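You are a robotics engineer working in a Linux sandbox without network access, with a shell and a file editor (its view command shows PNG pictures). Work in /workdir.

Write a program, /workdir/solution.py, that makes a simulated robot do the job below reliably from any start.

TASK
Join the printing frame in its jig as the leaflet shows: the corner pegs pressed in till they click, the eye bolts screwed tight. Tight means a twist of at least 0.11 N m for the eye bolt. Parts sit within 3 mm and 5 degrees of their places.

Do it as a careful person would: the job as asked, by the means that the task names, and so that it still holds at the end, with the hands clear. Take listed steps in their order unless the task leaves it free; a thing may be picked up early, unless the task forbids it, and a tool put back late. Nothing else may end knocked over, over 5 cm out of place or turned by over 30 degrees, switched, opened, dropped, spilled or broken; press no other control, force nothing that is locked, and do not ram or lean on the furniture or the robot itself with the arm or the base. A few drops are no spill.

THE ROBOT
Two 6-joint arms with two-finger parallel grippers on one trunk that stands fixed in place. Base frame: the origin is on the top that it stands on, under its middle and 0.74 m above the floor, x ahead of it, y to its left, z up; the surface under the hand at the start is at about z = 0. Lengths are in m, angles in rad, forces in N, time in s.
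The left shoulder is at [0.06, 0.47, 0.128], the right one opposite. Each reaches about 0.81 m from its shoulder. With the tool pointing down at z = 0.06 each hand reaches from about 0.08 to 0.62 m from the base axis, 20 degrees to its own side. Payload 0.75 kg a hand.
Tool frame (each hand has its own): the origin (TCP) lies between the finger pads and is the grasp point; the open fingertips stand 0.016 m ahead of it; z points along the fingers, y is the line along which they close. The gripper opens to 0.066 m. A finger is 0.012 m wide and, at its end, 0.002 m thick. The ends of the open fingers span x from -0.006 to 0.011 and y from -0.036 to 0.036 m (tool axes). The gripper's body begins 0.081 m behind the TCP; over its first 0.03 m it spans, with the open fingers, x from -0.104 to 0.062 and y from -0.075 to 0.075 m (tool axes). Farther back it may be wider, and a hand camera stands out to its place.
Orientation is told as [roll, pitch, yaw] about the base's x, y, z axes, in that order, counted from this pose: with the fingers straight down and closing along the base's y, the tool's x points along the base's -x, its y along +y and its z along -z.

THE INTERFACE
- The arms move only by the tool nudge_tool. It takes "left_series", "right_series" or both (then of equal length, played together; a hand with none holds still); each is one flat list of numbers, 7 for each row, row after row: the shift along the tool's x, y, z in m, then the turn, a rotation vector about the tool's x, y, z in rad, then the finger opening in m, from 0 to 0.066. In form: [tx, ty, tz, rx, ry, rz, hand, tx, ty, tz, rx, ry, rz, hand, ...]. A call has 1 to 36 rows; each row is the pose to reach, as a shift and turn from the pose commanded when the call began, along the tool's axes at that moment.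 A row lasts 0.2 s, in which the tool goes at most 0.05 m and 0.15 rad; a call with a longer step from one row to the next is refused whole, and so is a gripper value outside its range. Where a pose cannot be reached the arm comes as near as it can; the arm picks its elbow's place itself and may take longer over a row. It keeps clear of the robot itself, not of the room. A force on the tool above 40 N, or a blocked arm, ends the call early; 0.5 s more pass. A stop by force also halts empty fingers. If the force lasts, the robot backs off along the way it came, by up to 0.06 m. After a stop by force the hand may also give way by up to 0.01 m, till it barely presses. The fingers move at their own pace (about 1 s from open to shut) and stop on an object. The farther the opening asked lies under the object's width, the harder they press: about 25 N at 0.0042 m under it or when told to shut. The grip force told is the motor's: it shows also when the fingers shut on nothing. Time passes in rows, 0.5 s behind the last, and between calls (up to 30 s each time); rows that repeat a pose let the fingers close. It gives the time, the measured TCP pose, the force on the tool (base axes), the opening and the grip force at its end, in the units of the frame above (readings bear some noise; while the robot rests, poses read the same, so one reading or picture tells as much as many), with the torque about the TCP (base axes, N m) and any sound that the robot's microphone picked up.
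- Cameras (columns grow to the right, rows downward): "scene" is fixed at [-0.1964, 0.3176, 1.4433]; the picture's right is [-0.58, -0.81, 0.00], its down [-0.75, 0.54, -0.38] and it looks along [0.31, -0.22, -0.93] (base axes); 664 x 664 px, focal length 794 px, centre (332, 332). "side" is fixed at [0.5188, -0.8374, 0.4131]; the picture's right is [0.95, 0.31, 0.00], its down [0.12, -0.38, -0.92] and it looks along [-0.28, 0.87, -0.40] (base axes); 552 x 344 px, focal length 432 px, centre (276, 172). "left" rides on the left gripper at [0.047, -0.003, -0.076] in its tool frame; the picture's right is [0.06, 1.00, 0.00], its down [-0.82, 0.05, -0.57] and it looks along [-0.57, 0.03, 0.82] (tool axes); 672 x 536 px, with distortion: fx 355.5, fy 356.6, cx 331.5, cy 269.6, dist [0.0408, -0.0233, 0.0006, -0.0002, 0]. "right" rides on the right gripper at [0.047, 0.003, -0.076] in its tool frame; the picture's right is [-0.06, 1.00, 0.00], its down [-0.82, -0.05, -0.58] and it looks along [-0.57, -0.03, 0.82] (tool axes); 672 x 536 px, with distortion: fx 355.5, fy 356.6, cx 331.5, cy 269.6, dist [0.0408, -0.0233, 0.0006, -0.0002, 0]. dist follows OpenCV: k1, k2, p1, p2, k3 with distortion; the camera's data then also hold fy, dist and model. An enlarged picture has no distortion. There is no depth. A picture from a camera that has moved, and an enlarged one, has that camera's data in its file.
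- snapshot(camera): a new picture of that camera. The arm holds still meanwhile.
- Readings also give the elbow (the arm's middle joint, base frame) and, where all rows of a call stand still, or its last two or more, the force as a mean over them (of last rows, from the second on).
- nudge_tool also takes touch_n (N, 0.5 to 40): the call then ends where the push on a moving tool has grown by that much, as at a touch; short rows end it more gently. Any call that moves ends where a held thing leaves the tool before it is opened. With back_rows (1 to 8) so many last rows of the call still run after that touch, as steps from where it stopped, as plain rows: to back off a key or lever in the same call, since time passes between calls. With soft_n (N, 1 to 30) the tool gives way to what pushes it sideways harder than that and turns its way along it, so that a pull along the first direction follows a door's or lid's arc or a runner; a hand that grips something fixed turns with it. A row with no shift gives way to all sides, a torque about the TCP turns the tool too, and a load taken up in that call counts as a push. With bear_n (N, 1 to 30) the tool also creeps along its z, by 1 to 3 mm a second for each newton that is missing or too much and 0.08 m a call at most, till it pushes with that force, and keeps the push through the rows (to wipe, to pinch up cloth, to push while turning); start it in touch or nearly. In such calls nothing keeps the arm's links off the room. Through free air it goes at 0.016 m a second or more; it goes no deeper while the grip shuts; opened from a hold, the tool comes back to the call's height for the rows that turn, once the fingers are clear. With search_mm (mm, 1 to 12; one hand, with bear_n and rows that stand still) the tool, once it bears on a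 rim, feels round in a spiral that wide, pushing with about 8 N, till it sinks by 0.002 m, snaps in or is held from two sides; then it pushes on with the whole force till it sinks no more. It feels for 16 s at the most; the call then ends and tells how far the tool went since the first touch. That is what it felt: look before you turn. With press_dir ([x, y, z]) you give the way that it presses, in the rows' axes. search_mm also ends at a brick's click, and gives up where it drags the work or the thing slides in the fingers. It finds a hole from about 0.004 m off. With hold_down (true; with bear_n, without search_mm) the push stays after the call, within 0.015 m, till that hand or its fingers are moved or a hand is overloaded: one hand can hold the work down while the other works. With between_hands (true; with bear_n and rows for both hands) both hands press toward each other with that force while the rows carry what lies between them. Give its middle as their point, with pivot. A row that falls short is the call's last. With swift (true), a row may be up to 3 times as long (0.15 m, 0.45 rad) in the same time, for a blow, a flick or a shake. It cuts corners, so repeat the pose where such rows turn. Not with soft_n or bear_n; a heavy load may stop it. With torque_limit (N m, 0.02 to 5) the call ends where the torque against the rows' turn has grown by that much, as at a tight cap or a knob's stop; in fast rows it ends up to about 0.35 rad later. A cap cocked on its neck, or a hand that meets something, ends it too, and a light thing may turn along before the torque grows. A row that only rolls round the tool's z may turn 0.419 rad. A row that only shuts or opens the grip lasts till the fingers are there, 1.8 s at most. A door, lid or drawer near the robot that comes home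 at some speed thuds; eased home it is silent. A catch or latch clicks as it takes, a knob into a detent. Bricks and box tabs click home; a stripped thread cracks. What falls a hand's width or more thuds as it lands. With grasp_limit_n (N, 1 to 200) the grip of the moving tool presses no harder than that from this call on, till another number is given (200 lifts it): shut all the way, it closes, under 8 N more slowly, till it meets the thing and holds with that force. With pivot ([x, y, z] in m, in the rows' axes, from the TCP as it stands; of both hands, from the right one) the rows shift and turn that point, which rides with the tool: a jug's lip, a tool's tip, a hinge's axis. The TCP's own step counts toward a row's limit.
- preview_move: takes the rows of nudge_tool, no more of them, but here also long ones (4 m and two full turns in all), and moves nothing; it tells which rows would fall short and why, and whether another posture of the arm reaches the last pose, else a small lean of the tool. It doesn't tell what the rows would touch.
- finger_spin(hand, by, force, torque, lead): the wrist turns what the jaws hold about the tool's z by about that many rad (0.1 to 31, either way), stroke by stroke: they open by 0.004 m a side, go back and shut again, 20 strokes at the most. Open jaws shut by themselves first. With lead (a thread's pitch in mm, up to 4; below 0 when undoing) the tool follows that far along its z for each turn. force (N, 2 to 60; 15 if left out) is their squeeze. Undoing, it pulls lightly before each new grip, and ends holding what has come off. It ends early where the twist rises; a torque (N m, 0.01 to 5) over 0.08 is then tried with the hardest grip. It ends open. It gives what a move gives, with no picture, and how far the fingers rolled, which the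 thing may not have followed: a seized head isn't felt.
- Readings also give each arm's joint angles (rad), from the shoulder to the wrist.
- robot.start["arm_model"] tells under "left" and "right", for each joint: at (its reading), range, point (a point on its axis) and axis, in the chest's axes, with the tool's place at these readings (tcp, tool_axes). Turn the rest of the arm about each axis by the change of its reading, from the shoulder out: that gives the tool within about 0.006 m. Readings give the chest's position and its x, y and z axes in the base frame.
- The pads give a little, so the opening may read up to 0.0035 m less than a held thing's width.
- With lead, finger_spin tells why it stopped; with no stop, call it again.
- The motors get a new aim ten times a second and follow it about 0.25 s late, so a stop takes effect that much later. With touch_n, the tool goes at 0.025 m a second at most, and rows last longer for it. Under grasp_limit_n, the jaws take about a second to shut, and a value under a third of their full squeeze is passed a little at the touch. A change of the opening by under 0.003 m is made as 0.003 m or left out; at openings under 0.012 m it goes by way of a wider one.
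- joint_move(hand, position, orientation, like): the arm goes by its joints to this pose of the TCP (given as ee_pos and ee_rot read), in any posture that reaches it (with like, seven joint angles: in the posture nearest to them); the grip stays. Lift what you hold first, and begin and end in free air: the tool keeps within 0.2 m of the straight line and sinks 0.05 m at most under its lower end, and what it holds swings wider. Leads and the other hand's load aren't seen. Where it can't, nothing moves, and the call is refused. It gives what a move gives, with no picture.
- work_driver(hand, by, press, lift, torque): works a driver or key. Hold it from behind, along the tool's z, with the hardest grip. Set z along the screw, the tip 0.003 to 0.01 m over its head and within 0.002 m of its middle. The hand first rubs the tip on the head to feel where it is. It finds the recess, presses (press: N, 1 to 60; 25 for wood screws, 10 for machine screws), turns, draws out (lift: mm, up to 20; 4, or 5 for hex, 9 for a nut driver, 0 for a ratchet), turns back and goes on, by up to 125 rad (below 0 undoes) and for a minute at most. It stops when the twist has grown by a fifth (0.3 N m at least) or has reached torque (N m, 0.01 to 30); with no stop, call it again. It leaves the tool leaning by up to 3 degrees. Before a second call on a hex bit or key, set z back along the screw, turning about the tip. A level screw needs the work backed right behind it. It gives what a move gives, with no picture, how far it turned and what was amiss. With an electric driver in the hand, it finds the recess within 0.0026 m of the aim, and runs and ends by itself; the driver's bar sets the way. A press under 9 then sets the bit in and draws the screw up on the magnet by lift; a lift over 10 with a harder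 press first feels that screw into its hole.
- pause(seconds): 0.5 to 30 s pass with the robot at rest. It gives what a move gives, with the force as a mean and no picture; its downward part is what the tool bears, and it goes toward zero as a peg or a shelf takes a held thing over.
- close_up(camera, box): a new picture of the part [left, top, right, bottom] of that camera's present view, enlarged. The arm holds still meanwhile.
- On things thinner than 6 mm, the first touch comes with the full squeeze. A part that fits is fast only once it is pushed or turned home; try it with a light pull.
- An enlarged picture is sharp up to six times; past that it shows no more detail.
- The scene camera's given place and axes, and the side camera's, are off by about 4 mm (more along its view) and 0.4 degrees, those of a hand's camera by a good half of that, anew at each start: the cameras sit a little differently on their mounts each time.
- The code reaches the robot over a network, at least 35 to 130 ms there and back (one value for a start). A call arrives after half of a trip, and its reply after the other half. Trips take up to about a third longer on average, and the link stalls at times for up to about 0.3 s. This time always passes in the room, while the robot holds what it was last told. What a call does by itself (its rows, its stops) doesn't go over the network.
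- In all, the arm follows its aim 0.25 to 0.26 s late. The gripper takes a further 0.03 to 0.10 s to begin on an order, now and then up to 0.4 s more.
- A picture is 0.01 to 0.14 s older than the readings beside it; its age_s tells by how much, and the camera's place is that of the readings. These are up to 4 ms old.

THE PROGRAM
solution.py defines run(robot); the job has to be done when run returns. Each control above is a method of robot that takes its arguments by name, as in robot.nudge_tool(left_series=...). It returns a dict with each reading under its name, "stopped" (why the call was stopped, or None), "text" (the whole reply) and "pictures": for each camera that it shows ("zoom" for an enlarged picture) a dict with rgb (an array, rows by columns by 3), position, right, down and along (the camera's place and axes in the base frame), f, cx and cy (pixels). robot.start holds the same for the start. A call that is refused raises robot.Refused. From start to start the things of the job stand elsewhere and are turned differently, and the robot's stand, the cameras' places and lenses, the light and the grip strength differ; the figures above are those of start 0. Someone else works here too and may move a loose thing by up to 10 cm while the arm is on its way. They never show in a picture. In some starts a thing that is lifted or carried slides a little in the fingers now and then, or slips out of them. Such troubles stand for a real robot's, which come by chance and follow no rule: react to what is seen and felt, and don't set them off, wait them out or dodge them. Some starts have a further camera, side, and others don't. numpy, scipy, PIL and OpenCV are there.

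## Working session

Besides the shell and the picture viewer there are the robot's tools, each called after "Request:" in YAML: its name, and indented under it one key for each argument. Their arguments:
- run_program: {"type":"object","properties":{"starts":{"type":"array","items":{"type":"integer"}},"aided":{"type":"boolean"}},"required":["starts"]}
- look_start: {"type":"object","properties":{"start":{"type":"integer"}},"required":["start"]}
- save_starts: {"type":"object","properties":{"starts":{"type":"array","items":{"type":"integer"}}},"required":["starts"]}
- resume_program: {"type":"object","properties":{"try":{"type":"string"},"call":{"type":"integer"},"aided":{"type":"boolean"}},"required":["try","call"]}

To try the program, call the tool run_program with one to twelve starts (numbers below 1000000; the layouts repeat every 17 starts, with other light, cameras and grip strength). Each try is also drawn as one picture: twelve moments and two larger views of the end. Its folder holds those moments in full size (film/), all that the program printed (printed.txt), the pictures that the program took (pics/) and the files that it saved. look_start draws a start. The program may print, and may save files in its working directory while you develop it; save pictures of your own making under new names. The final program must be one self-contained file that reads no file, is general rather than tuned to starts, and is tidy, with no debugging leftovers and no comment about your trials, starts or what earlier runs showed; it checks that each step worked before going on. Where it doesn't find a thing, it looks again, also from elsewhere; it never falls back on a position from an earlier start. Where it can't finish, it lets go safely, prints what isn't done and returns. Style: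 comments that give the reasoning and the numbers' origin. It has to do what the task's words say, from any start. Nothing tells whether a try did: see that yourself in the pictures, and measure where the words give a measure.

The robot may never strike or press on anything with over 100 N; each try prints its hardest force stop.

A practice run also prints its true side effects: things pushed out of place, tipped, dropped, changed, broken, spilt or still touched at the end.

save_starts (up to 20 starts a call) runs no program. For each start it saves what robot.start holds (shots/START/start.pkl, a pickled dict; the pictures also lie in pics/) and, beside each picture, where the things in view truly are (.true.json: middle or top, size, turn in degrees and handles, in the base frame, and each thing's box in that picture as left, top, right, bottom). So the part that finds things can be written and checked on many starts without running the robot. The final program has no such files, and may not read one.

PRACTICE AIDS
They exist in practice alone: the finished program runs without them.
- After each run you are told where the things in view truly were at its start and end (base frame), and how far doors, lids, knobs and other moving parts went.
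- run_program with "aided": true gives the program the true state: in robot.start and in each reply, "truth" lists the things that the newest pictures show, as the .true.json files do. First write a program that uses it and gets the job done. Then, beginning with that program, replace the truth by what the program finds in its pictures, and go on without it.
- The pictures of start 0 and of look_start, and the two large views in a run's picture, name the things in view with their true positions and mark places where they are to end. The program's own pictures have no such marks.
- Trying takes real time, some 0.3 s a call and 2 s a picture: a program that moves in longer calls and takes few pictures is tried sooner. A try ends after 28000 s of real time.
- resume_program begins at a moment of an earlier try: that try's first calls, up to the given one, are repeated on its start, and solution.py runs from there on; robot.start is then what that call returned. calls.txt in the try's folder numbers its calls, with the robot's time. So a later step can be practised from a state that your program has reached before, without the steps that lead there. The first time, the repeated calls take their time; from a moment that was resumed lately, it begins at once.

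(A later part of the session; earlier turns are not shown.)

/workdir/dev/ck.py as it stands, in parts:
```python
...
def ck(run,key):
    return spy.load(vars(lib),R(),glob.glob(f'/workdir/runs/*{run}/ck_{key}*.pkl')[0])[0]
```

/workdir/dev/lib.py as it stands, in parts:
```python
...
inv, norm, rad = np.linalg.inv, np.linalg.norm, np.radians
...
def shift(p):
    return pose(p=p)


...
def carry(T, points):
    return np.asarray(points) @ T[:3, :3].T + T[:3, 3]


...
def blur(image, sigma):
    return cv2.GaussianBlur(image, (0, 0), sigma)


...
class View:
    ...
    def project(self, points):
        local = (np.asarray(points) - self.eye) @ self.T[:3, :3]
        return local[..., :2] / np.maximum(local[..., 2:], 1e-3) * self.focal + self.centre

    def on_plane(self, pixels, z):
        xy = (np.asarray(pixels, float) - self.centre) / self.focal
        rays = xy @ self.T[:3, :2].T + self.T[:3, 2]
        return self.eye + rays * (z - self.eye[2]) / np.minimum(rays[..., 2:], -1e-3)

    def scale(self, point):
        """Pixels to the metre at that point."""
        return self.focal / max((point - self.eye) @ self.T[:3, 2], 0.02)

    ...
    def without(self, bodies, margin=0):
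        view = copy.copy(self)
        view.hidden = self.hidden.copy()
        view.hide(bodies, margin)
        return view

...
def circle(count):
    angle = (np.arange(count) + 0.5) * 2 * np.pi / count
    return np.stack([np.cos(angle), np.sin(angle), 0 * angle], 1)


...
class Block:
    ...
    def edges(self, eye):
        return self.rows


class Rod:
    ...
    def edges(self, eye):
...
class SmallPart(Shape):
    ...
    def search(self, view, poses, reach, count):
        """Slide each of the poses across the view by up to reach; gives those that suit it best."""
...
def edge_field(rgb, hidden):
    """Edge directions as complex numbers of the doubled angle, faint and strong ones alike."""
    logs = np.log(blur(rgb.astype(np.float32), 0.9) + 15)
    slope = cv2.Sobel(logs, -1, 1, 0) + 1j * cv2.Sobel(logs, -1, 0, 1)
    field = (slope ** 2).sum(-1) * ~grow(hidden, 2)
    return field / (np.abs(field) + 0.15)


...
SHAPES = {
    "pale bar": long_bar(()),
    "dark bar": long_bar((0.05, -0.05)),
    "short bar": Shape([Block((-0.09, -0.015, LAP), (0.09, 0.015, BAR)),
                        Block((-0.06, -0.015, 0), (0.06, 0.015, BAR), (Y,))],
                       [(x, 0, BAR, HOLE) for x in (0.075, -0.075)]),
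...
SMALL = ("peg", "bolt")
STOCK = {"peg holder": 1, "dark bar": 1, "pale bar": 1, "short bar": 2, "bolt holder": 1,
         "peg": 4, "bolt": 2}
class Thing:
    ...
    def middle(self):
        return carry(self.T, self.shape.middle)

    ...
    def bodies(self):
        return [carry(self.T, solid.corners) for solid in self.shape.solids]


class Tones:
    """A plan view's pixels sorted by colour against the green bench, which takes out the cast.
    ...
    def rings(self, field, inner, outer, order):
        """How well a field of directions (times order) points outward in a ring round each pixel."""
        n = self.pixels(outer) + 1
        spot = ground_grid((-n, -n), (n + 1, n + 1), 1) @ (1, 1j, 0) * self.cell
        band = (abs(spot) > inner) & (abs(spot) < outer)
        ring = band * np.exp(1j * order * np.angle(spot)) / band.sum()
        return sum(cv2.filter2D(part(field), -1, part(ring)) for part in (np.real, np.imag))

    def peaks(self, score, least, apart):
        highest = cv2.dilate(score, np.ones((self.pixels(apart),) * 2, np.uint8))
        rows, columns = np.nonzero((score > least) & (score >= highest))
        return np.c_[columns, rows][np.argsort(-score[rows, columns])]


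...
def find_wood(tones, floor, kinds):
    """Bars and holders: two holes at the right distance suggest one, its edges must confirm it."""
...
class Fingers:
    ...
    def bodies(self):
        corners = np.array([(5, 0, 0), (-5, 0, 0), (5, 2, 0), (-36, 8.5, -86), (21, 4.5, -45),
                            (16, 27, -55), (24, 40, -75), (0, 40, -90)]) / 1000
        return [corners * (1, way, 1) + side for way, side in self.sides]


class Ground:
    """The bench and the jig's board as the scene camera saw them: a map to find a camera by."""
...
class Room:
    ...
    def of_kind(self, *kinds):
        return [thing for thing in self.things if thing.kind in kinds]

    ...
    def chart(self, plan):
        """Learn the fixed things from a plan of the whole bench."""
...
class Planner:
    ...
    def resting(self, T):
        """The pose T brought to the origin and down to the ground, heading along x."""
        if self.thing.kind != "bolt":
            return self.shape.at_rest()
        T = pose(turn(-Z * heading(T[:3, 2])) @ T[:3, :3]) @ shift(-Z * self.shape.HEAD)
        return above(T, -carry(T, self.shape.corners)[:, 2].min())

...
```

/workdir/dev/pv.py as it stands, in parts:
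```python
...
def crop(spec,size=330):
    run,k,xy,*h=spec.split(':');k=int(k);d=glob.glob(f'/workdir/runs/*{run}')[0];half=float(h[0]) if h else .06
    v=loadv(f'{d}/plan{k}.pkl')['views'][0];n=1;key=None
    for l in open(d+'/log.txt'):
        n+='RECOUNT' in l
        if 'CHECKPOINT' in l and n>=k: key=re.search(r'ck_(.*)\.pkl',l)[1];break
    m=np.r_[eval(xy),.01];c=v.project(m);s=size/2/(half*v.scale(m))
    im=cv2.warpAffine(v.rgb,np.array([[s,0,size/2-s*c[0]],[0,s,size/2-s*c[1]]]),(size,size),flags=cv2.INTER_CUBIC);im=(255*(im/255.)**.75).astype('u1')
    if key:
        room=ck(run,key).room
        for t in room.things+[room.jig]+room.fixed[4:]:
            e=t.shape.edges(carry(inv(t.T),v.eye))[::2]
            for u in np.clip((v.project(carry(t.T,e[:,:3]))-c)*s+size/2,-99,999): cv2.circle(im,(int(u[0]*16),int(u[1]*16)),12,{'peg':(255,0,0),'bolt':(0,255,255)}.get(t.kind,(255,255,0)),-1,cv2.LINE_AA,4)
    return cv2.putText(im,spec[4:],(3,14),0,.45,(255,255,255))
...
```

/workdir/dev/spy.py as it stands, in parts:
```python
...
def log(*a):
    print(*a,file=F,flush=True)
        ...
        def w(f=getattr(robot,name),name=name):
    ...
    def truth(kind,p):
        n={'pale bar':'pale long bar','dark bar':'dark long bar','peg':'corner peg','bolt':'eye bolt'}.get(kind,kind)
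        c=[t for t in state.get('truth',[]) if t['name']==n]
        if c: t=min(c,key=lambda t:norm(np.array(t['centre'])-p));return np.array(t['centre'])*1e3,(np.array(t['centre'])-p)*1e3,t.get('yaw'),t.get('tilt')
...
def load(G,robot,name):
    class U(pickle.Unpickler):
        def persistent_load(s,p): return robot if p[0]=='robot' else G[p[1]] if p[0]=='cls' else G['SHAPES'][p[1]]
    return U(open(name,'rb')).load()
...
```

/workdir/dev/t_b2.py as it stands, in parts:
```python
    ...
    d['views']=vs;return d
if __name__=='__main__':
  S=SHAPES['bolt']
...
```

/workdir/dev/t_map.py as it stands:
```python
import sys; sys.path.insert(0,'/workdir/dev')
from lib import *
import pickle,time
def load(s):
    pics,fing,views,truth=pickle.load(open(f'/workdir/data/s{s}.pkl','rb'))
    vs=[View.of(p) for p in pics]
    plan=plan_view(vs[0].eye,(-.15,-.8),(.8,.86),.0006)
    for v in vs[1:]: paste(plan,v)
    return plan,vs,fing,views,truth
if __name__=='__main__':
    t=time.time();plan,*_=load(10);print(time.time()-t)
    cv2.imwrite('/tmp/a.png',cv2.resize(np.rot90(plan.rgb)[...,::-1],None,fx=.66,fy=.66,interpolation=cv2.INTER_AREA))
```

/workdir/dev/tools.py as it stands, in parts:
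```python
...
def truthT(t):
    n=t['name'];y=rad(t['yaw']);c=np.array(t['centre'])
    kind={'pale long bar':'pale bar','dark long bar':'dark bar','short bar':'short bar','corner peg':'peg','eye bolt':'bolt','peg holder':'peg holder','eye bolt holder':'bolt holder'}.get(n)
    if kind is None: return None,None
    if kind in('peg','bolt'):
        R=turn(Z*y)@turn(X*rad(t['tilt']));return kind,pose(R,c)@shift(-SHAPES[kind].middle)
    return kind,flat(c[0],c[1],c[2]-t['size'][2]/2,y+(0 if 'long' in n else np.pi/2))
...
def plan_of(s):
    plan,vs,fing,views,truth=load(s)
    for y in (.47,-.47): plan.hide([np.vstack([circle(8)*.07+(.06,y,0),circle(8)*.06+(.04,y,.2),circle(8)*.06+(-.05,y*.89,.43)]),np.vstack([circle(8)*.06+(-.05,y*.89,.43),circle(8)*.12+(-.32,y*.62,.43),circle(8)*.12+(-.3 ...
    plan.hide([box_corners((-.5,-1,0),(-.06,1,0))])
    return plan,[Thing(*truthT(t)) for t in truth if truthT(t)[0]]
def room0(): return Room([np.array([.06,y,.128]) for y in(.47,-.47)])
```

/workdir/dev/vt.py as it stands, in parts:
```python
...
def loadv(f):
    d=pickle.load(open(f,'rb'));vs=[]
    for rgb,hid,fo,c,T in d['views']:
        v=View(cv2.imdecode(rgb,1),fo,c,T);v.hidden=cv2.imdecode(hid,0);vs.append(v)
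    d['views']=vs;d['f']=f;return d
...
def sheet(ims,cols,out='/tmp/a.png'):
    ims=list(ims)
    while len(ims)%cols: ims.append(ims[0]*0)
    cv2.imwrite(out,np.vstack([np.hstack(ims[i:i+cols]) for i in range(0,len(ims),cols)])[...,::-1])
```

```bash
cd /workdir/dev; cat ck.py vt.py vs.py | cut -c1-220; for r in 032_start7 032_start8 032_start16 033_start13 033_start11 033_start3 033_start0; do echo $r $(awk '/SET_SMALL (left|right) eye/{f=1} f&&/INSERT/{g=1; printf "| "} g&&/lower left/{printf "%s ",$3} /LET_GO|SETBACK/{g=0}' ../runs/$r/log.txt); done; grep CHECKP ../runs/033_start0/log.txt | tail -6
```

```text
import lib,spy,glob,sys,time,pickle
from lib import *
np.set_printoptions(suppress=True,precision=2,linewidth=170)
class R: Refused=KeyError
def ck(run,key):
    return spy.load(vars(lib),R(),glob.glob(f'/workdir/runs/*{run}/ck_{key}*.pkl')[0])[0]
from lib import *
import lib,sys,glob,pickle,time,spy
spy.__dict__.update({k:v for k,v in lib.__dict__.items() if not k.startswith('__')})
from spy import overlay
np.set_printoptions(suppress=True,precision=2,linewidth=190)
def loadv(f):
    d=pickle.load(open(f,'rb'));vs=[]
    for rgb,hid,fo,c,T in d['views']:
        v=View(cv2.imdecode(rgb,1),fo,c,T);v.hidden=cv2.imdecode(hid,0);vs.append(v)
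    d['views']=vs;d['f']=f;return d
def allv(pat,tag):
    for f in sorted(glob.glob('/workdir/runs/%s/v/*.pkl'%pat)):
        if tag in pickle.load(open(f,'rb'))['tag']: yield loadv(f)
def sheet(ims,cols,out='/tmp/a.png'):
    ims=list(ims)
    while len(ims)%cols: ims.append(ims[0]*0)
    cv2.imwrite(out,np.vstack([np.hstack(ims[i:i+cols]) for i in range(0,len(ims),cols)])[...,::-1])
import sys,cv2,numpy as np,glob
ims=[]
for a in sys.argv[1:]:
    if 'start' in a: run=glob.glob('/workdir/runs/*'+a)[0];continue
    lo,hi=(a.split('-')*2)[:2] if '-' in a else (a,a)
    for k in range(int(lo),int(hi)+1):
        im=cv2.imread(run+'/v/%03d.jpg'%k)
        if im is not None: ims.append(im)
c=min(5,len(ims))
while len(ims)%c: ims.append(ims[0]*0)
cv2.imwrite('/tmp/a.png',np.vstack([np.hstack(ims[i:i+c]) for i in range(0,len(ims),c)]))
032_start7 | 0.8 | 0.4
032_start8 | -0.5 | 7.8 0.9
032_start16 | 1.2 | 1.2
033_start13 | 0.8 | 1.6
033_start11 | 8.6 8.2 8.0 | 6.6 | 0.4 | 8.1 8.2 8.3 | 8.1 7.9 8.1 | 8.3 8.1 8.0 | 8.2 8.3 8.1 | 8.4 7.7 7.7 |
033_start3 | 8.6 8.5 7.6 | | 8.1 8.8 8.8 | 8.1 8.5 8.5 | 8.5 8.5 8.6
033_start0 | 8.1 8.4 8.1 | 7.7 7.9 8.0 | 7.8 8.4 7.9 | 7.9 8.0 8.1 | 8.2 8.0 7.7
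CHECKPOINT ck_12.9451.pkl [963]
CHECKPOINT ck_13.9070.pkl [1000]
CHECKPOINT ck_14.3141.pkl [1074]
CHECKPOINT ck_15.2616.pkl [1109]
CHECKPOINT ck_15.7080.pkl [1186]
CHECKPOINT ck_16.6719.pkl [1223]
```

```bash
cd /workdir/dev; cat > t_ins.py <<'E'
from ck import *
from vt import *
import re
def job_at(run,n):
    key=None
    for l in open(f'/workdir/runs/{run}/log.txt'):
        if 'CHECKPOINT' in l: key=re.search(r'ck_(.*)\.pkl',l)[1]
        if l.strip().endswith(f' v {n}'): return ck(run,key)
def draw(v,items,m,half,size=330):
    c=v.project(m);s=size/2/(half*v.scale(m))
    im=cv2.warpAffine(v.rgb,np.array([[s,0,size/2-s*c[0]],[0,s,size/2-s*c[1]]]),(size,size),flags=cv2.INTER_CUBIC);im=(255*(im/255.)**.7).astype('u1')
    for shape,T,col in items:
        e=shape.edges(carry(inv(T),v.eye))
        for u in np.clip((v.project(carry(T,e[:,:3]))-c)*s+size/2,-99,999): cv2.circle(im,(int(u[0]*16),int(u[1]*16)),14,col,-1,cv2.LINE_AA,4)
    return im
if __name__=='__main__':
    top,bot=[],[]
    for a in sys.argv[1:]:
        run,n=a.split(':');n=int(n);d=loadv(f'/workdir/runs/{run}/v/{n:03d}.pkl');job=job_at(run,n)
        bar=job.room.of_kind('dark bar')[0];holes=carry(bar.T,bar.shape.holes[:,:3]);h=holes[norm(holes-d['T'][:3,3],axis=1).argmin()]
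        print(a,(d['T'][:3,3]-h)*1e3,d['T'][:3,2])
        for v,l in zip(d['views'],(top,bot)): l.append(draw(v,[(bar.shape,bar.T,(0,255,255)),(SHAPES['bolt'],d['T'],(255,0,0))],(h+d['T'][:3,3])/2,.028))
    sheet(top+bot,len(top))
E
grep -n "in hand" ../runs/032_start8/log.txt | tail -3;  grep -n "in hand" ../runs/033_start3/log.txt | awk -F: '$1>900&&$1<936'; ./py t_ins.py 033_start0:43 033_start0:45 033_start11:42 033_start11:44
```

```text
1408:  in hand [  0.8   0.2  -0.8 -10.4  21.3  -4.3] merit 1.30 0.91 n 2 v 69
1430:  in hand [ 0.  -0.   0.3 -8.7 34.6  3.6] merit 1.51 0.91 n 2 v 70
1442:  in hand [ 0.1 -0.   0.2 15.4 30.1 18.1] merit 1.41 0.91 n 2 v 71
907:  in hand [ 0.8  0.1 -0.6 24.1 77.1 -9.4] merit 1.10 0.90 n 15 v 57
916:  in hand [-0.4 -0.2  0.6  3.  29.3 25.7] merit 1.04 0.91 n 15 v 58
924:  in hand [-0.2 -0.1  0.6 17.4 20.8 16.3] merit 0.94 0.92 n 35 v 59
934:  in hand [ 0.1 -0.1 -0.  20.6 24.1 27.9] merit 0.94 0.91 n 35 v 60
033_start0:43 [0.26 0.32 8.87] [0.   0.01 1.  ]
033_start0:45 [ 0.31 -0.28  8.76] [ 0.   -0.01  1.  ]
033_start11:42 [ 0.55 -0.12  7.31] [-0.03 -0.02  1.  ]
033_start11:44 [0.11 0.37 8.75] [-0.01 -0.    1.  ]
```

View /tmp/a.png

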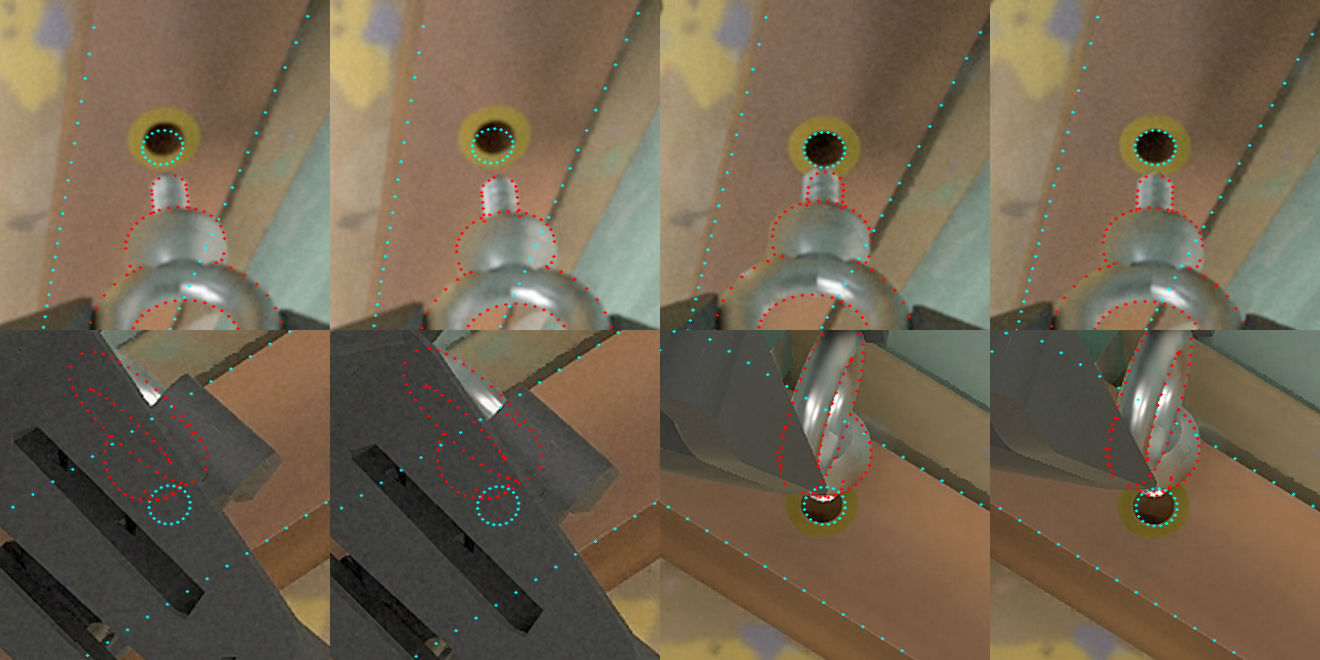

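```bash
cd /workdir/dev; awk '/INSERT/{g=1;print "--"} g&&/lower left|in hand/{print} /LET_GO|SETBACK/{g=0}' ../runs/033_start11/log.txt | sed 's/  */ /g' | sed -n 8,32p; ./sb 033_start11 3 14; ./py t_ins.py 032_start8:69 032_start8:71 033_start3:59 033_start11:62
```

```text
 lower left 2.2
--
 lower left 8.6
 in hand [ -0.3 -0. 0.5 -32.7 4. 12. ] merit 1.17 0.91 n 35 v 42
 lower left 8.2
 in hand [ 0.1 -0.1 0.1 32. 45.6 -10. ] merit 1.06 0.91 n 35 v 43
 lower left 8.0
 in hand [ 0. 0.1 -0.2 -5.7 -2.2 -2.6] merit 1.15 0.91 n 35 v 44
--
 lower left 6.6
 in hand [ -0.2 -0.5 -1.4 140.4 106. -33.8] merit 1.04 0.89 n 35 v 50
--
 lower left 0.4
--
 lower left 8.1
 in hand [-0. 0.1 0.1 15.9 4.8 12.9] merit 1.20 0.88 n 35 v 65
 lower left 8.2
 in hand [ 0.1 0. -0.1 -7.3 1.9 -10.7] merit 1.21 0.89 n 15 v 66
 lower left 8.3
 in hand [ 0.1 -0.1 0. 4.7 29.8 4.3] merit 1.23 0.89 n 35 v 67
--
 lower left 8.1
 in hand [ 0.2 -0.1 -0.1 -10.8 44.4 -19.1] merit 1.06 0.90 n 35 v 76
 lower left 7.9
 in hand [ -0.2 -0. 0.3 1.8 -12.8 19.9] merit 1.09 0.92 n 35 v 77
 #687 step l z101.1 [-0.1 0.4 0.6 1. -1.8 1.3] F [0.5 -0.9 0.5] M5 w27.8 
 in hand [0.2 0. -0.5 -5.6 9.1 2.1] merit 1.09 0.91 n 15 v 49
 #689 INSERT 
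 #690 step l z70.7 [-0.2 0.2 -0.5 1.8 -0.4 0.4] F [-0.2 -0.6 0.5] M2 w27.8 
 #691 step l z66.7 [0.4 0.6 -0.9 2.1 3.7 3.9] F [1. -0.4 0.5] M5 w27.8 
 #692 step l z66.7 [-0.4 0.2 -0.7 3.5 -0.9 -2.4] F [1.7 -2.7 -0.5] M4 w27.8 
 #693 step l z63.5 [-0.3 -0.3 0.2 -2.6 2.8 -0.4] F [-0.8 0.4 4.9] M5 w27.8 *
 #694 step l z60.9 [1.8 0.4 2.5 -2.4 -6.6 1.3] F [-0.2 0.1 4.] M4 w27.4 *
 #695 step l z58.3 [4. 1.5 4. -0.7 -7.1 0.3] F [1. 2. 4.7] M5 w27.0 *
 lower left 6.6
 #696 step l z71.7 [-1. -0.8 0.5 -2.2 8. 1.6] F [-0.1 0.5 -1.] M-3 w27.0 *
 in hand [-0.2 -0.5 -1.4 140.4 106. -33.8] merit 1.04 0.89 n 35 v 50
#698 SETBACK a bolt won't go into its hole @ insert < set_small
032_start8:69 [-21.95 358.48  32.01] [ 0.51 -0.84 -0.16]
032_start8:71 [-1.1   0.71  7.89] [ 0.01 -0.03  1.  ]
033_start3:59 [-0.07 -1.72  6.16] [0.   0.02 1.  ]
033_start11:62 [-157.07  223.14   33.66] [-0.73  0.66 -0.18]
```

View /tmp/a.png

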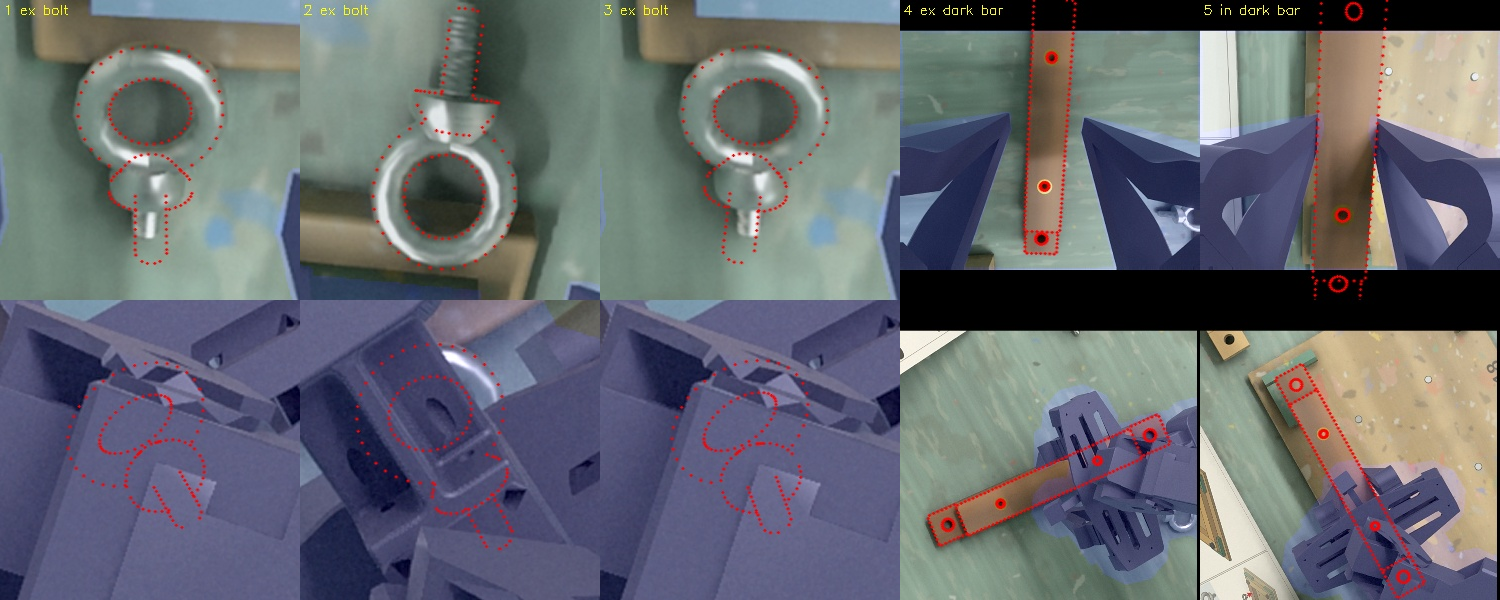

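```bash
cd /workdir/dev; grep -e examine -e SETBACK -e TAKE ../runs/033_start4/log.txt | sed 's/  */ /g' | head -14 | cut -c1-140; cat tools.py | cut -c1-200; ./py vs.py 033_start4 1-5
```

```text
 #41 TAKE bolt [432.9 60.5 8. ] cpu 26
 examine bolt [ -0.4 -2.6 7. 590.6 30.3 81.6] merit 0.87 1.00 n 21 v 1
 examine bolt [ 0.5 1.4 -6. -1309.5 23.7 -53.7] merit 0.91 1.00 n 21 v 2
 examine bolt [ 0.2 -2. 8.2 1307.4 -1.5 -63.9] merit 0.88 1.00 n 21 v 3
#55 SETBACK a bolt won't lie still @ take < clear < lay_bar < work < run < run < <module> < _run_code < _ru
 #79 TAKE dark bar [524.5 187.2 12. ] cpu 214
 examine dark bar [ 0.2 0.1 -0. -0. -0. -0.1] merit 1.57 0.75 n 1 v 4
 examine dark bar [ 0.4 -1.1 0. -0. 0. 0. ] merit 1.49 0.70 n 1 v 7
 #118 TAKE pale bar [191.7 92.9 12. ] cpu 217
 examine pale bar [ 0.3 0.1 -0. 0. -0. 0.4] merit 1.44 0.58 n 1 v 8
 examine pale bar [ 0.6 0.5 -0. 0. 0. 2.6] merit 1.63 0.51 n 1 v 11
 #160 TAKE bolt [355.1 45.3 6.2] cpu 220
#160 SETBACK there is no way to move a bolt @ take < clear < lay_bar < work < run < run < <module> < _run_code < _ru
 #182 TAKE bolt [355.1 45.3 6.2] cpu 225
from t_map import *
def truthT(t):
    n=t['name'];y=rad(t['yaw']);c=np.array(t['centre'])
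    kind={'pale long bar':'pale bar','dark long bar':'dark bar','short bar':'short bar','corner peg':'peg','eye bolt':'bolt','peg holder':'peg holder','eye bolt holder':'bolt holder'}.get(n)
    if kind is None: return None,None
    if kind in('peg','bolt'):
        R=turn(Z*y)@turn(X*rad(t['tilt']));return kind,pose(R,c)@shift(-SHAPES[kind].middle)
    return kind,flat(c[0],c[1],c[2]-t['size'][2]/2,y+(0 if 'long' in n else np.pi/2))
def overlay(view,shape,T,size=400,pad=1.15,centre=None,radius=None,gamma=.7):
    m=carry(T,shape.middle if centre is None else centre);c=view.project(m);r=(radius or shape.radius)*pad*view.scale(m);k=size/2/r
    M=np.array([[k,0,size/2-k*c[0]],[0,k,size/2-k*c[1]]])
    im=cv2.warpAffine(view.rgb,M,(size,size),flags=cv2.INTER_CUBIC);im=(255*(im/255.)**gamma).astype('u1')
    hid=cv2.warpAffine(view.hidden,M,(size,size),flags=0)>0;im[hid,2]=np.minimum(im[hid,2].astype(int)+40,255)
    if isinstance(shape,EyeBolt): shape.skin=shape.skins[FINE];e=shape.skin[abs((unit(shape.skin[:,3:])*unit(carry(inv(T),view.eye)-shape.skin[:,:3])).sum(1))<.13][::3]
    else: e=shape.edges(carry(inv(T),view.eye))
    for u in (view.project(carry(T,e[:,:3]))-c)*k+size/2: cv2.circle(im,(int(u[0]*16),int(u[1]*16)),14,(255,0,0),-1,cv2.LINE_AA,4)
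    return im
def sheet(ims,cols,out='/tmp/a.png'):
    ims=list(ims)
    while len(ims)%cols: ims.append(ims[0]*0)
    cv2.imwrite(out,np.vstack([np.hstack(ims[i:i+cols]) for i in range(0,len(ims),cols)])[...,::-1])
def plan_of(s):
    plan,vs,fing,views,truth=load(s)
    for y in (.47,-.47): plan.hide([np.vstack([circle(8)*.07+(.06,y,0),circle(8)*.06+(.04,y,.2),circle(8)*.06+(-.05,y*.89,.43)]),np.vstack([circle(8)*.06+(-.05,y*.89,.43),circle(8)*.12+(-.32,y*.62,.43
    plan.hide([box_corners((-.5,-1,0),(-.06,1,0))])
    return plan,[Thing(*truthT(t)) for t in truth if truthT(t)[0]]
def room0(): return Room([np.array([.06,y,.128]) for y in(.47,-.47)])
```

View /tmp/a.png

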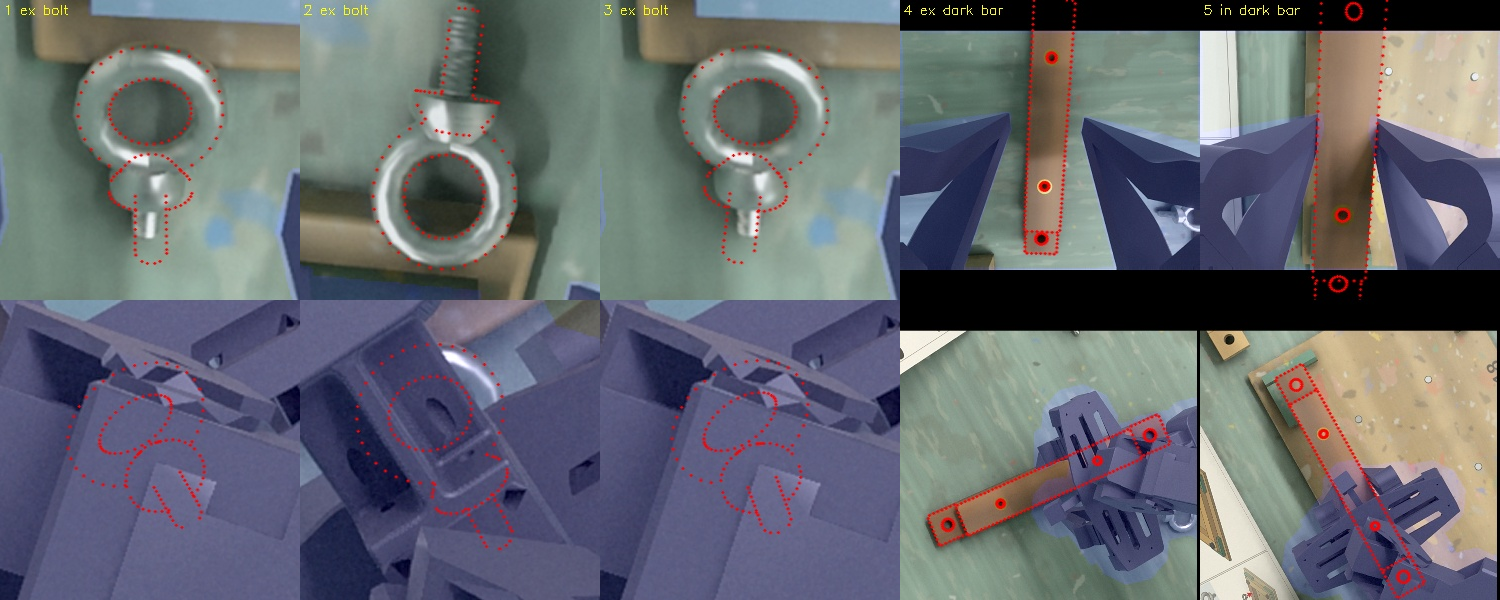

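```bash
cd /workdir/dev; ls ../runs/03[02]_start*/plan*.pkl | wc -l; cat > mkset.py <<'E'
"""builds data/set/NAME.pkl: plan, jig pose, wood things, truth of all things (plan frame)"""
import sys,os,glob,pickle
import tools
from vt import *
os.makedirs('/workdir/data/set',exist_ok=True)
def store(name,plan,truth,first=None):
    room=tools.room0()
    if first is None: room.chart(plan);jig=room.jig.T;leaf=room.fixed[-1].T
    else: plan.T=first['views'][0][4];jig=first['jig'];leaf=first['leaf']
    d=dict(views=[(cv2.imencode('.jpg',plan.rgb,[1,97])[1],cv2.imencode('.png',plan.hidden)[1],plan.focal,plan.centre,plan.T)],jig=jig,leaf=leaf)
    if first is None:
        wood=find_wood(Tones(plan),room.ground.height,[k for k in STOCK if k not in SMALL])
        A=np.array([min((t for t in truth if t.kind==w.kind),key=lambda t:norm(t.middle-w.middle)).middle[:2] for w in wood]);B=np.array([w.middle[:2] for w in wood])
        a,b=A@(1,1j),B@(1,1j);k=((b-b.mean())*(a-a.mean()).conj()).sum()/(abs(a-a.mean())**2).sum();d['map']=(k,b.mean()-k*a.mean());d['first']=name
    else: d['map']=first['map'];d['first']=first['first']
    k,c=d['map'];d['truth']=[]
    for t in truth:
        p=k*(t.middle[:2]@(1,1j))+c;d['truth'].append((t.kind,shift((p.real-t.middle[0],p.imag-t.middle[1],0))@t.T))
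    pickle.dump(d,open(f'/workdir/data/set/{name}.pkl','wb'));return d
for a in sys.argv[1:]:
    if a=='K':
        for K in range(15): store('K%02d'%K,*tools.plan_of(K))
        continue
    for run in sorted(glob.glob(f'/workdir/runs/{a}*')):
        first=last=None
        for n in range(1,40):
            if not os.path.exists(f'{run}/plan{n}.pkl'): break
            d=loadv(f'{run}/plan{n}.pkl');truth=[]
            for t in d['truth'].values():
                kind,T=tools.truthT(t)
                if kind and all(o.kind!=kind or norm(o.middle-Thing(kind,T).middle)>.004 for o in truth): truth.append(Thing(kind,T))
            P=np.array([t.middle for t in truth])
            if last is not None and norm(P[:,None]-last,axis=2).min(1).max()<.006: continue
            last=P;r=store('%s_%02d'%(os.path.basename(run).replace('start',''),n),d['views'][0],truth,first);first=first or r
E
./py mkset.py K 032 033; ls ../data/set | tr '\n' ' '; ./py -c "
import pickle;d=pickle.load(open('/workdir/runs/033_start3/plan2.pkl','rb'));[print(v) for v in list(d['truth'].values())[:30] if 'bar' in v['name'] or 'bolt' in v['name']]" | cut -c1-220
```

```text
0
033_0_01.pkl 033_0_02.pkl 033_0_09.pkl 033_10_01.pkl 033_11_01.pkl 033_11_02.pkl 033_11_03.pkl 033_11_05.pkl 033_11_06.pkl 033_11_07.pkl 033_11_09.pkl 033_11_10.pkl 033_11_11.pkl 033_13_01.pkl 033_13_02.pkl 033_13_05.pkl 033_1_01.pkl 033_1_02.pkl 033_1_03.pkl 033_1_04.pkl 033_1_06.pkl 033_2_01.pkl 033_3_01.pkl 033_3_02.pkl 033_3_03.pkl 033_3_04.pkl 033_3_05.pkl 033_3_06.pkl 033_3_07.pkl 033_3_09.pkl 033_4_01.pkl 033_4_03.pkl K00.pkl K01.pkl K02.pkl K03.pkl K04.pkl K05.pkl K06.pkl K07.pkl K08.pkl K09.pkl K10.pkl K11.pkl K12.pkl K13.pkl K14.pkl {'name': 'pale long bar', 'centre': [0.26, 0.0, 0.024], 'size': [0.24, 0.03, 0.024],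 'yaw': -90.0, 'tilt': 0, 'foot_top_z': [0.012, 0.036]}
{'name': 'dark long bar', 'centre': [0.411, -0.001, 0.024], 'size': [0.24, 0.03, 0.024], 'yaw': -90.0, 'tilt': 0, 'foot_top_z': [0.012, 0.036]}
{'name': 'short bar', 'centre': [0.185, -0.181, 0.012], 'size': [0.03, 0.18, 0.024], 'yaw': 62.0, 'tilt': 0, 'foot_top_z': [0.0, 0.024]}
{'name': 'short bar', 'centre': [0.336, 0.106, 0.024], 'size': [0.03, 0.18, 0.024], 'yaw': -90.0, 'tilt': 0, 'foot_top_z': [0.012, 0.036]}
{'name': 'eye bolt', 'centre': [0.279, 0.158, 0.009], 'size': [0.032, 0.016, 0.048], 'yaw': 54.0, 'tilt': 82, 'foot_top_z': [-0.01, 0.029]}
{'name': 'eye bolt', 'centre': [0.349, -0.026, 0.019], 'size': [0.032, 0.016, 0.048], 'yaw': -2.0, 'tilt': 100, 'foot_top_z': [0.007, 0.031]}
{'name': 'eye bolt holder', 'centre': [0.335, 0.37, 0.012], 'size': [0.04, 0.12, 0.024], 'yaw': -90.0, 'tilt': 0, 'foot_top_z': [0.0, 0.024]}ls: cannot access '../runs/03[02]_start*/plan*.pkl': No such file or directory
```

```bash
cd /workdir/dev; cat > ds.py <<'E'
from vt import *
import os
NAMES=sorted(f[:-4] for f in os.listdir('/workdir/data/set'))
def room0(): return Room([np.array([.06,y,.128]) for y in(.47,-.47)])
def get(name):
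    d=loadv(f'/workdir/data/set/{name}.pkl');plan=d['views'][0];room=room0();room.jig=Thing('jig',d['jig']);room.fixed.append(Thing('leaflet',d['leaf']));room.ground=Ground(plan,room.jig)
    return plan,room,[Thing(*t) for t in d['truth']],d
E
cat > t_tmp.py <<'E'
from ds import *
ims=[]
for n in ('033_10_01','033_1_06','033_3_09'):
    plan,room,truth,d=get(n);t=Tones(plan);im=plan.rgb.copy();im[plan.hidden>0,2]=200
    green=(np.abs(t.red)<.08)&(np.abs(t.warm)<.2)
    m=np.dstack([t.wood*255,green*255,(plan.without(room.bodies(),1).hidden>0)*255]).astype('u1')
    ims+=[cv2.resize(a,None,fx=.17,fy=.17,interpolation=cv2.INTER_AREA) for a in(im,m)]
sheet(ims,6)
E
./py t_tmp.py
```

```text
(no output)
```

View /tmp/a.png

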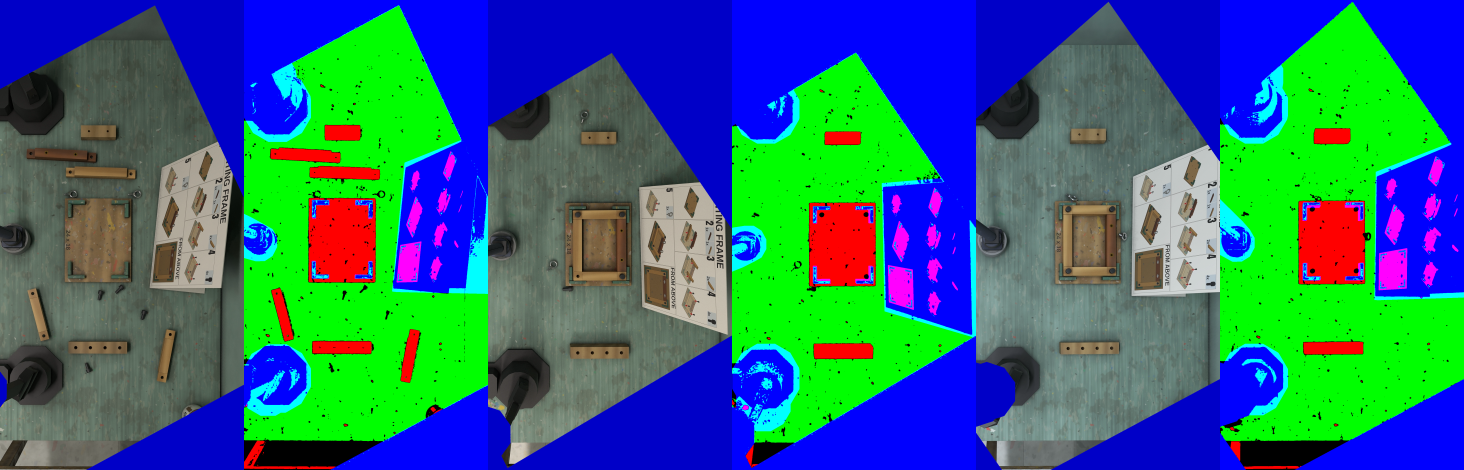

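```bash
cd /workdir/dev; cat > t_tmp.py <<'E'
from ds import *
from multiprocessing import Pool
cv2.setNumThreads(1)
def one(n):
    plan,room,truth,d=get(n);room.things=[t for t in truth if t.kind not in SMALL]
    p0=plan.without(room.bodies(things=room.fixed),1);tones=Tones(p0);px=tones.pixels
    green=(np.abs(tones.red)<.08)&(np.abs(tones.warm)<.2)
    known=plan.without(room.bodies()+room.jig.bodies(),8).hidden>plan.hidden
    foreign=ndimage.distance_transform_edt(ndimage.distance_transform_edt(((plan.hidden>0)|~green)&~known)<px(.02))<px(.027)
    p=p0.without(room.bodies(.01),1);p.hidden|=foreign;seen=p.hidden==0
    chequer=np.indices(seen.shape).sum(0)%2*255;light=np.clip(128+60*tones.light,0,255)
    rel=(light-cv2.medianBlur(np.where(seen,light,chequer).astype('u1'),px(.05)|1))/60
    fine=(light-cv2.medianBlur(light.astype('u1'),px(.012)|1))/60
    grey=seen&(tones.red>.03)&(np.abs(tones.warm-.08)<.22)
    S=dict(dark=blur((np.clip(-rel/.3,0,1)*grey).astype('f4'),px(.006)),
      glint=blur((np.clip(fine/.3-.3,0,1)*grey).astype('f4'),px(.008)),
      eyes=tones.rings(edge_field(p.rgb,p.hidden),.0075,.015,2))
    S['both']=np.sqrt(S['glint']*blur((np.clip(-fine/.3-.3,0,1)*seen).astype('f4'),px(.008)))
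    out=n
    for k,s in S.items():
        pk=tones.peaks(s,.005,.03)[:40];P=plan.on_plane(pk,.012);v=s[pk[:,1],pk[:,0]]
        kind='peg' if k=='dark' else 'bolt';loose=[t for t in truth if t.kind==kind and t.middle[2]<.029]
        tv=[v[norm((P-t.middle)[:,:2],axis=1)<.02].max(initial=0) for t in loose]
        far=np.all([norm((P-t.middle)[:,:2],axis=1)>.035 for t in truth if t.kind in SMALL],0)
        oth=[v[norm((P-t.middle)[:,:2],axis=1)<.02].max(initial=0) for t in truth if t.kind in SMALL and t.kind!=kind]
        out+=' | %s %.3f f%.3f o%.3f'%(k,min(tv,default=9),v[far].max(initial=0),max(oth))
    return out
with Pool(2) as p:
    for r in p.imap(one,[n for n in NAMES if n[0]=='K' or n[4:] in('0_09','10_01','11_03','11_05','11_07','11_11','13_05','1_06','2_01','3_01','3_05','3_09','4_03')]): print(r)
E
time ./py t_tmp.py
```

```text
033_0_09 | dark 9.000 f0.543 o0.539 | glint 0.163 f0.163 o0.000 | eyes 0.313 f0.221 o0.000 | both 0.141 f0.186 o0.000
033_10_01 | dark 0.698 f0.556 o0.445 | glint 0.135 f0.080 o0.123 | eyes 0.517 f0.206 o0.269 | both 0.153 f0.098 o0.161
033_11_03 | dark 9.000 f0.426 o0.569 | glint 0.161 f0.084 o0.000 | eyes 0.453 f0.198 o0.000 | both 0.100 f0.048 o0.000
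033_11_05 | dark 9.000 f0.446 o0.436 | glint 0.172 f0.083 o0.000 | eyes 0.453 f0.196 o0.000 | both 0.099 f0.056 o0.000
033_11_07 | dark 9.000 f0.431 o0.580 | glint 0.164 f0.084 o0.000 | eyes 0.501 f0.204 o0.000 | both 0.085 f0.047 o0.000
033_11_11 | dark 9.000 f0.435 o0.510 | glint 0.165 f0.081 o0.000 | eyes 0.498 f0.199 o0.000 | both 0.100 f0.051 o0.000
033_13_05 | dark 9.000 f0.684 o0.457 | glint 0.153 f0.138 o0.000 | eyes 0.560 f0.201 o0.000 | both 0.107 f0.182 o0.000
033_1_06 | dark 0.788 f0.384 o0.654 | glint 0.125 f0.079 o0.059 | eyes 0.439 f0.202 o0.000 | both 0.107 f0.083 o0.114
033_2_01 | dark 0.689 f0.522 o0.493 | glint 0.134 f0.076 o0.111 | eyes 0.187 f0.210 o0.280 | both 0.158 f0.100 o0.164
033_3_01 | dark 0.729 f0.468 o0.453 | glint 0.190 f0.081 o0.110 | eyes 0.268 f0.189 o0.379 | both 0.112 f0.090 o0.168
033_3_05 | dark 9.000 f0.490 o0.448 | glint 0.161 f0.081 o0.000 | eyes 0.253 f0.199 o0.000 | both 0.092 f0.036 o0.000
033_3_09 | dark 9.000 f0.545 o0.437 | glint 0.196 f0.082 o0.000 | eyes 0.242 f0.198 o0.000 | both 0.170 f0.036 o0.000
033_4_03 | dark 0.687 f0.498 o0.281 | glint 0.178 f0.076 o0.111 | eyes 0.596 f0.259 o0.299 | both 0.138 f0.109 o0.160
K00 | dark 0.731 f0.699 o0.569 | glint 0.256 f0.162 o0.127 | eyes 0.361 f0.209 o0.327 | both 0.168 f0.187 o0.177
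K01 | dark 0.733 f0.484 o0.427 | glint 0.124 f0.078 o0.052 | eyes 0.456 f0.246 o0.300 | both 0.108 f0.101 o0.092
K02 | dark 0.705 f0.454 o0.435 | glint 0.132 f0.075 o0.112 | eyes 0.161 f0.216 o0.287 | both 0.164 f0.099 o0.165
K03 | dark 0.736 f0.461 o0.455 | glint 0.192 f0.082 o0.110 | eyes 0.264 f0.190 o0.374 | both 0.110 f0.081 o0.170
K04 | dark 0.716 f0.422 o0.225 | glint 0.175 f0.076 o0.111 | eyes 0.571 f0.254 o0.307 | both 0.134 f0.103 o0.156
K05 | dark 0.696 f0.720 o0.570 | glint 0.112 f0.071 o0.127 | eyes 0.540 f0.249 o0.271 | both 0.120 f0.065 o0.185
K06 | dark 0.753 f0.606 o0.341 | glint 0.144 f0.165 o0.090 | eyes 0.465 f0.212 o0.287 | both 0.098 f0.188 o0.149
K07 | dark 0.668 f0.437 o0.174 | glint 0.155 f0.065 o0.130 | eyes 0.606 f0.195 o0.284 | both 0.128 f0.103 o0.176
K08 | dark 0.717 f0.657 o0.000 | glint 0.137 f0.202 o0.115 | eyes 0.491 f0.203 o0.290 | both 0.095 f0.219 o0.147
K09 | dark 0.771 f0.449 o0.346 | glint 0.189 f0.081 o0.117 | eyes 0.596 f0.198 o0.374 | both 0.136 f0.081 o0.176
K10 | dark 0.690 f0.470 o0.441 | glint 0.142 f0.081 o0.124 | eyes 0.515 f0.209 o0.272 | both 0.152 f0.099 o0.163
K11 | dark 0.755 f0.443 o0.209 | glint 0.161 f0.082 o0.086 | eyes 0.474 f0.199 o0.381 | both 0.094 f0.098 o0.138
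K12 | dark 0.000 f0.759 o0.401 | glint 0.029 f0.145 o0.000 | eyes 0.140 f0.582 o0.000 | both 0.000 f0.172 o0.000
K13 | dark 0.730 f0.448 o0.297 | glint 0.219 f0.134 o0.107 | eyes 0.572 f0.189 o0.319 | both 0.126 f0.179 o0.164
K14 | dark 0.697 f0.555 o0.611 | glint 0.121 f0.089 o0.120 | eyes 0.445 f0.238 o0.249 | both 0.100 f0.109 o0.172
real	0m24.930s
user	0m40.947s
sys	0m6.411s
```

```bash
cd /workdir/dev
./sb 033_start3 2 62 | grep -v "step .* w[0-9.]* $" | tail -48; grep "thing.*bar" ../runs/033_start3/log.txt | sed -n 5,8p
```

```text
 #291 step r z32.0 [0.4 -0.3 1.1 2.8 -3. -3.8] F [0.1 -0.2 2.9] M-5 w28.8 *
 #292 step r z29.6 [1.5 1.3 2.3 7.9 -8.2 -0.] F [0.3 -1.1 0.9] M-3 w28.8 *
 #293 step r z27.1 [1.4 1.3 4.3 8. -8.2 1.9] F [0.8 0.6 12.] M1 w28.8 *
 lower left 6.7
 in hand [-0.3 0.1 -0. -3.2 -38. -2.4] merit 1.61 0.54 n 3 v 20
 #296 step r z35.4 [-0.2 -0.1 -1.6 -3.9 0.2 0.2] F [0.3 0.5 -1.4] M-1 w28.8 *
 #297 step r z31.5 [0.2 -0.1 -0.6 2.9 -3.2 -1.4] F [1.7 1. 3.] M-1 w28.8 *
 #298 step r z29.2 [0.5 -0.1 1.3 1. -2.2 -0.4] F [-1.9 -2.8 0.1] M1 w28.8 *
 #299 step r z27.0 [1.1 0.8 2.6 4.7 -3.3 -3.5] F [1.3 0.3 2.9] M-2 w28.8 *
 #300 step r z24.7 [1.1 0.7 1.6 6.4 -6.6 -4.2] F [1.1 0.9 2.5] M-3 w28.8 *
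 lower left 1.6
 in hand [-0.5 -0.1 -0.8 9.6 17. 5.] merit 1.61 0.34 n 3 v 21
 #303 step r z29.6 [0.8 -0.4 0.4 -3.5 -3.1 -5.] F [-0.1 -2.8 -0.5] M-2 w28.8 *
 #304 step r z26.9 [0.9 -0. 1.3 2.8 -3.3 -1.3] F [1.5 0.3 1.1] M-2 w28.8 *
 #305 step r z23.9 [0.9 0.3 1.8 4.9 -5.5 2.3] F [1.6 0.8 3.1] M2 w28.8 *
 lower left 1.8
 in hand [-0.3 0. -0.1 -8.1 -5.8 0.7] merit 1.57 0.34 n 3 v 22
 #308 step r z29.6 [0.9 -0.1 -2.8 -1.9 -2.3 9.3] F [4.1 4.4 -5.6] M13 w28.8 *
 #309 step r z23.8 [1.4 0.7 1.7 6.3 -5.7 0.] F [1.7 1.8 2.6] M6 w28.8 *
 lower left 1.7
 in hand [-0. -0.1 -0.2 5.4 3.1 0.1] merit 1.54 0.34 n 3 v 23
 #312 step r z29.4 [1. -0.2 -0.1 0. -0.1 -3.] F [0.4 -1.9 -1.2] M3 w28.8 *
 #313 step r z26.5 [1. 0. 0. 2.1 -3.4 1.4] F [0.6 0. -0.2] M-5 w28.8 *
 #314 step r z23.7 [1.4 -0.4 1.6 0. -3.4 1.2] F [1.6 0.6 2.8] M0 w28.8 *
 lower left 1.6
 in hand [-0.1 -0. -0.1 0.1 -3.5 1.] merit 1.50 0.34 n 3 v 24
 #317 step r z29.2 [1.3 -0.6 -0.9 -2.7 1.9 -3.5] F [2.2 -1. -2.6] M2 w28.8 *
 #318 step r z26.0 [1.2 -0.2 0.4 3.1 -5.4 -1.2] F [2.7 2. -0.1] M-4 w28.8 *
 #319 step r z23.6 [1.1 -0.3 1.6 3.9 -5.5 -2.4] F [0.2 -1.8 1.5] M7 w28.8 *
 lower left 1.6
 in hand [-0.1 -0. 0. 3.3 0.7 1.1] merit 1.52 0.34 n 3 v 25
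 #322 step r z29.3 [1.3 -0.3 -1.6 -2. -0. 2.9] F [2.1 0.3 -3.9] M3 w28.8 *
 #323 step r z25.6 [1.4 -0.2 -0.3 1.4 -5.3 0.2] F [2.6 1.3 0.7] M4 w28.8 *
 #324 step r z23.6 [1.4 -0.2 1.7 3.5 -5.4 0.2] F [-0.6 -2.1 1.2] M9 w28.8 *
 lower left 1.7
 in hand [0.1 0. -0.1 -3.2 1.3 -0.7] merit 1.52 0.34 n 3 v 26
 #327 step r z29.3 [1.4 -0.7 -0.2 -1.5 -3. -5.5] F [0.3 -1.5 -2.2] M-3 w28.8 *
 #328 step r z26.3 [1.4 -0.2 1.4 3.5 -3.2 -5.7] F [2.2 0.9 0.8] M-4 w28.8 *
 #329 step r z23.6 [1.5 -0. 1.2 3.3 -3.3 -6.2] F [0.9 -0.6 5.6] M-2 w28.8 *
 lower left 1.2
 in hand [-0. -0. -0.3 -3.5 -1.8 -0.8] merit 1.51 0.34 n 3 v 27
 #332 step r z28.5 [1.3 0.2 -1.6 1.7 -5.4 11.5] F [5.9 8.5 -5.1] M18 w28.8 *
 #333 step r z25.1 [1.2 0.4 1.3 4.5 -5.5 9.4] F [2.2 2.5 1.] M18 w28.8 *
 #334 step r z23.3 [1.1 0.4 2.4 2.4 -5.5 9.3] F [2.5 2.2 2.4] M6 w28.8 *
 lower left 2.4
 in hand [0.1 0. 0.2 3.8 5.1 -2.4] merit 1.48 0.36 n 3 v 28
 #337 step r z29.9 [1.1 -0.1 -0.2 0.1 -0. -1.] F [0.4 -0.6 -1.6] M0 w28.8 *
#337 SETBACK a short bar won't go into the jig @ seat_bar < lay_bar
    thing dark bar [407.5   1.9  24. ] 1.59 True (array([411.,   1.,  24.]), array([ 3.5, -0.9,  0. ]), -90.0, 0)
    thing pale bar [257.7   2.6  24. ] 1.66 True (array([259.,   1.,  24.]), array([ 1.3, -1.6,  0. ]), -90.0, 0)
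    thing short bar [332.9 107.8  24. ] 1.63 True (array([336., 106.,  24.]), array([ 3.1, -1.8,  0. ]), -90.0, 0)
    thing short bar [ 330.  -239.8   13.5] 1.52 False (array([ 330., -244.,   12.]), array([-0. , -4.2, -1.5]), 102.0, 0)
```

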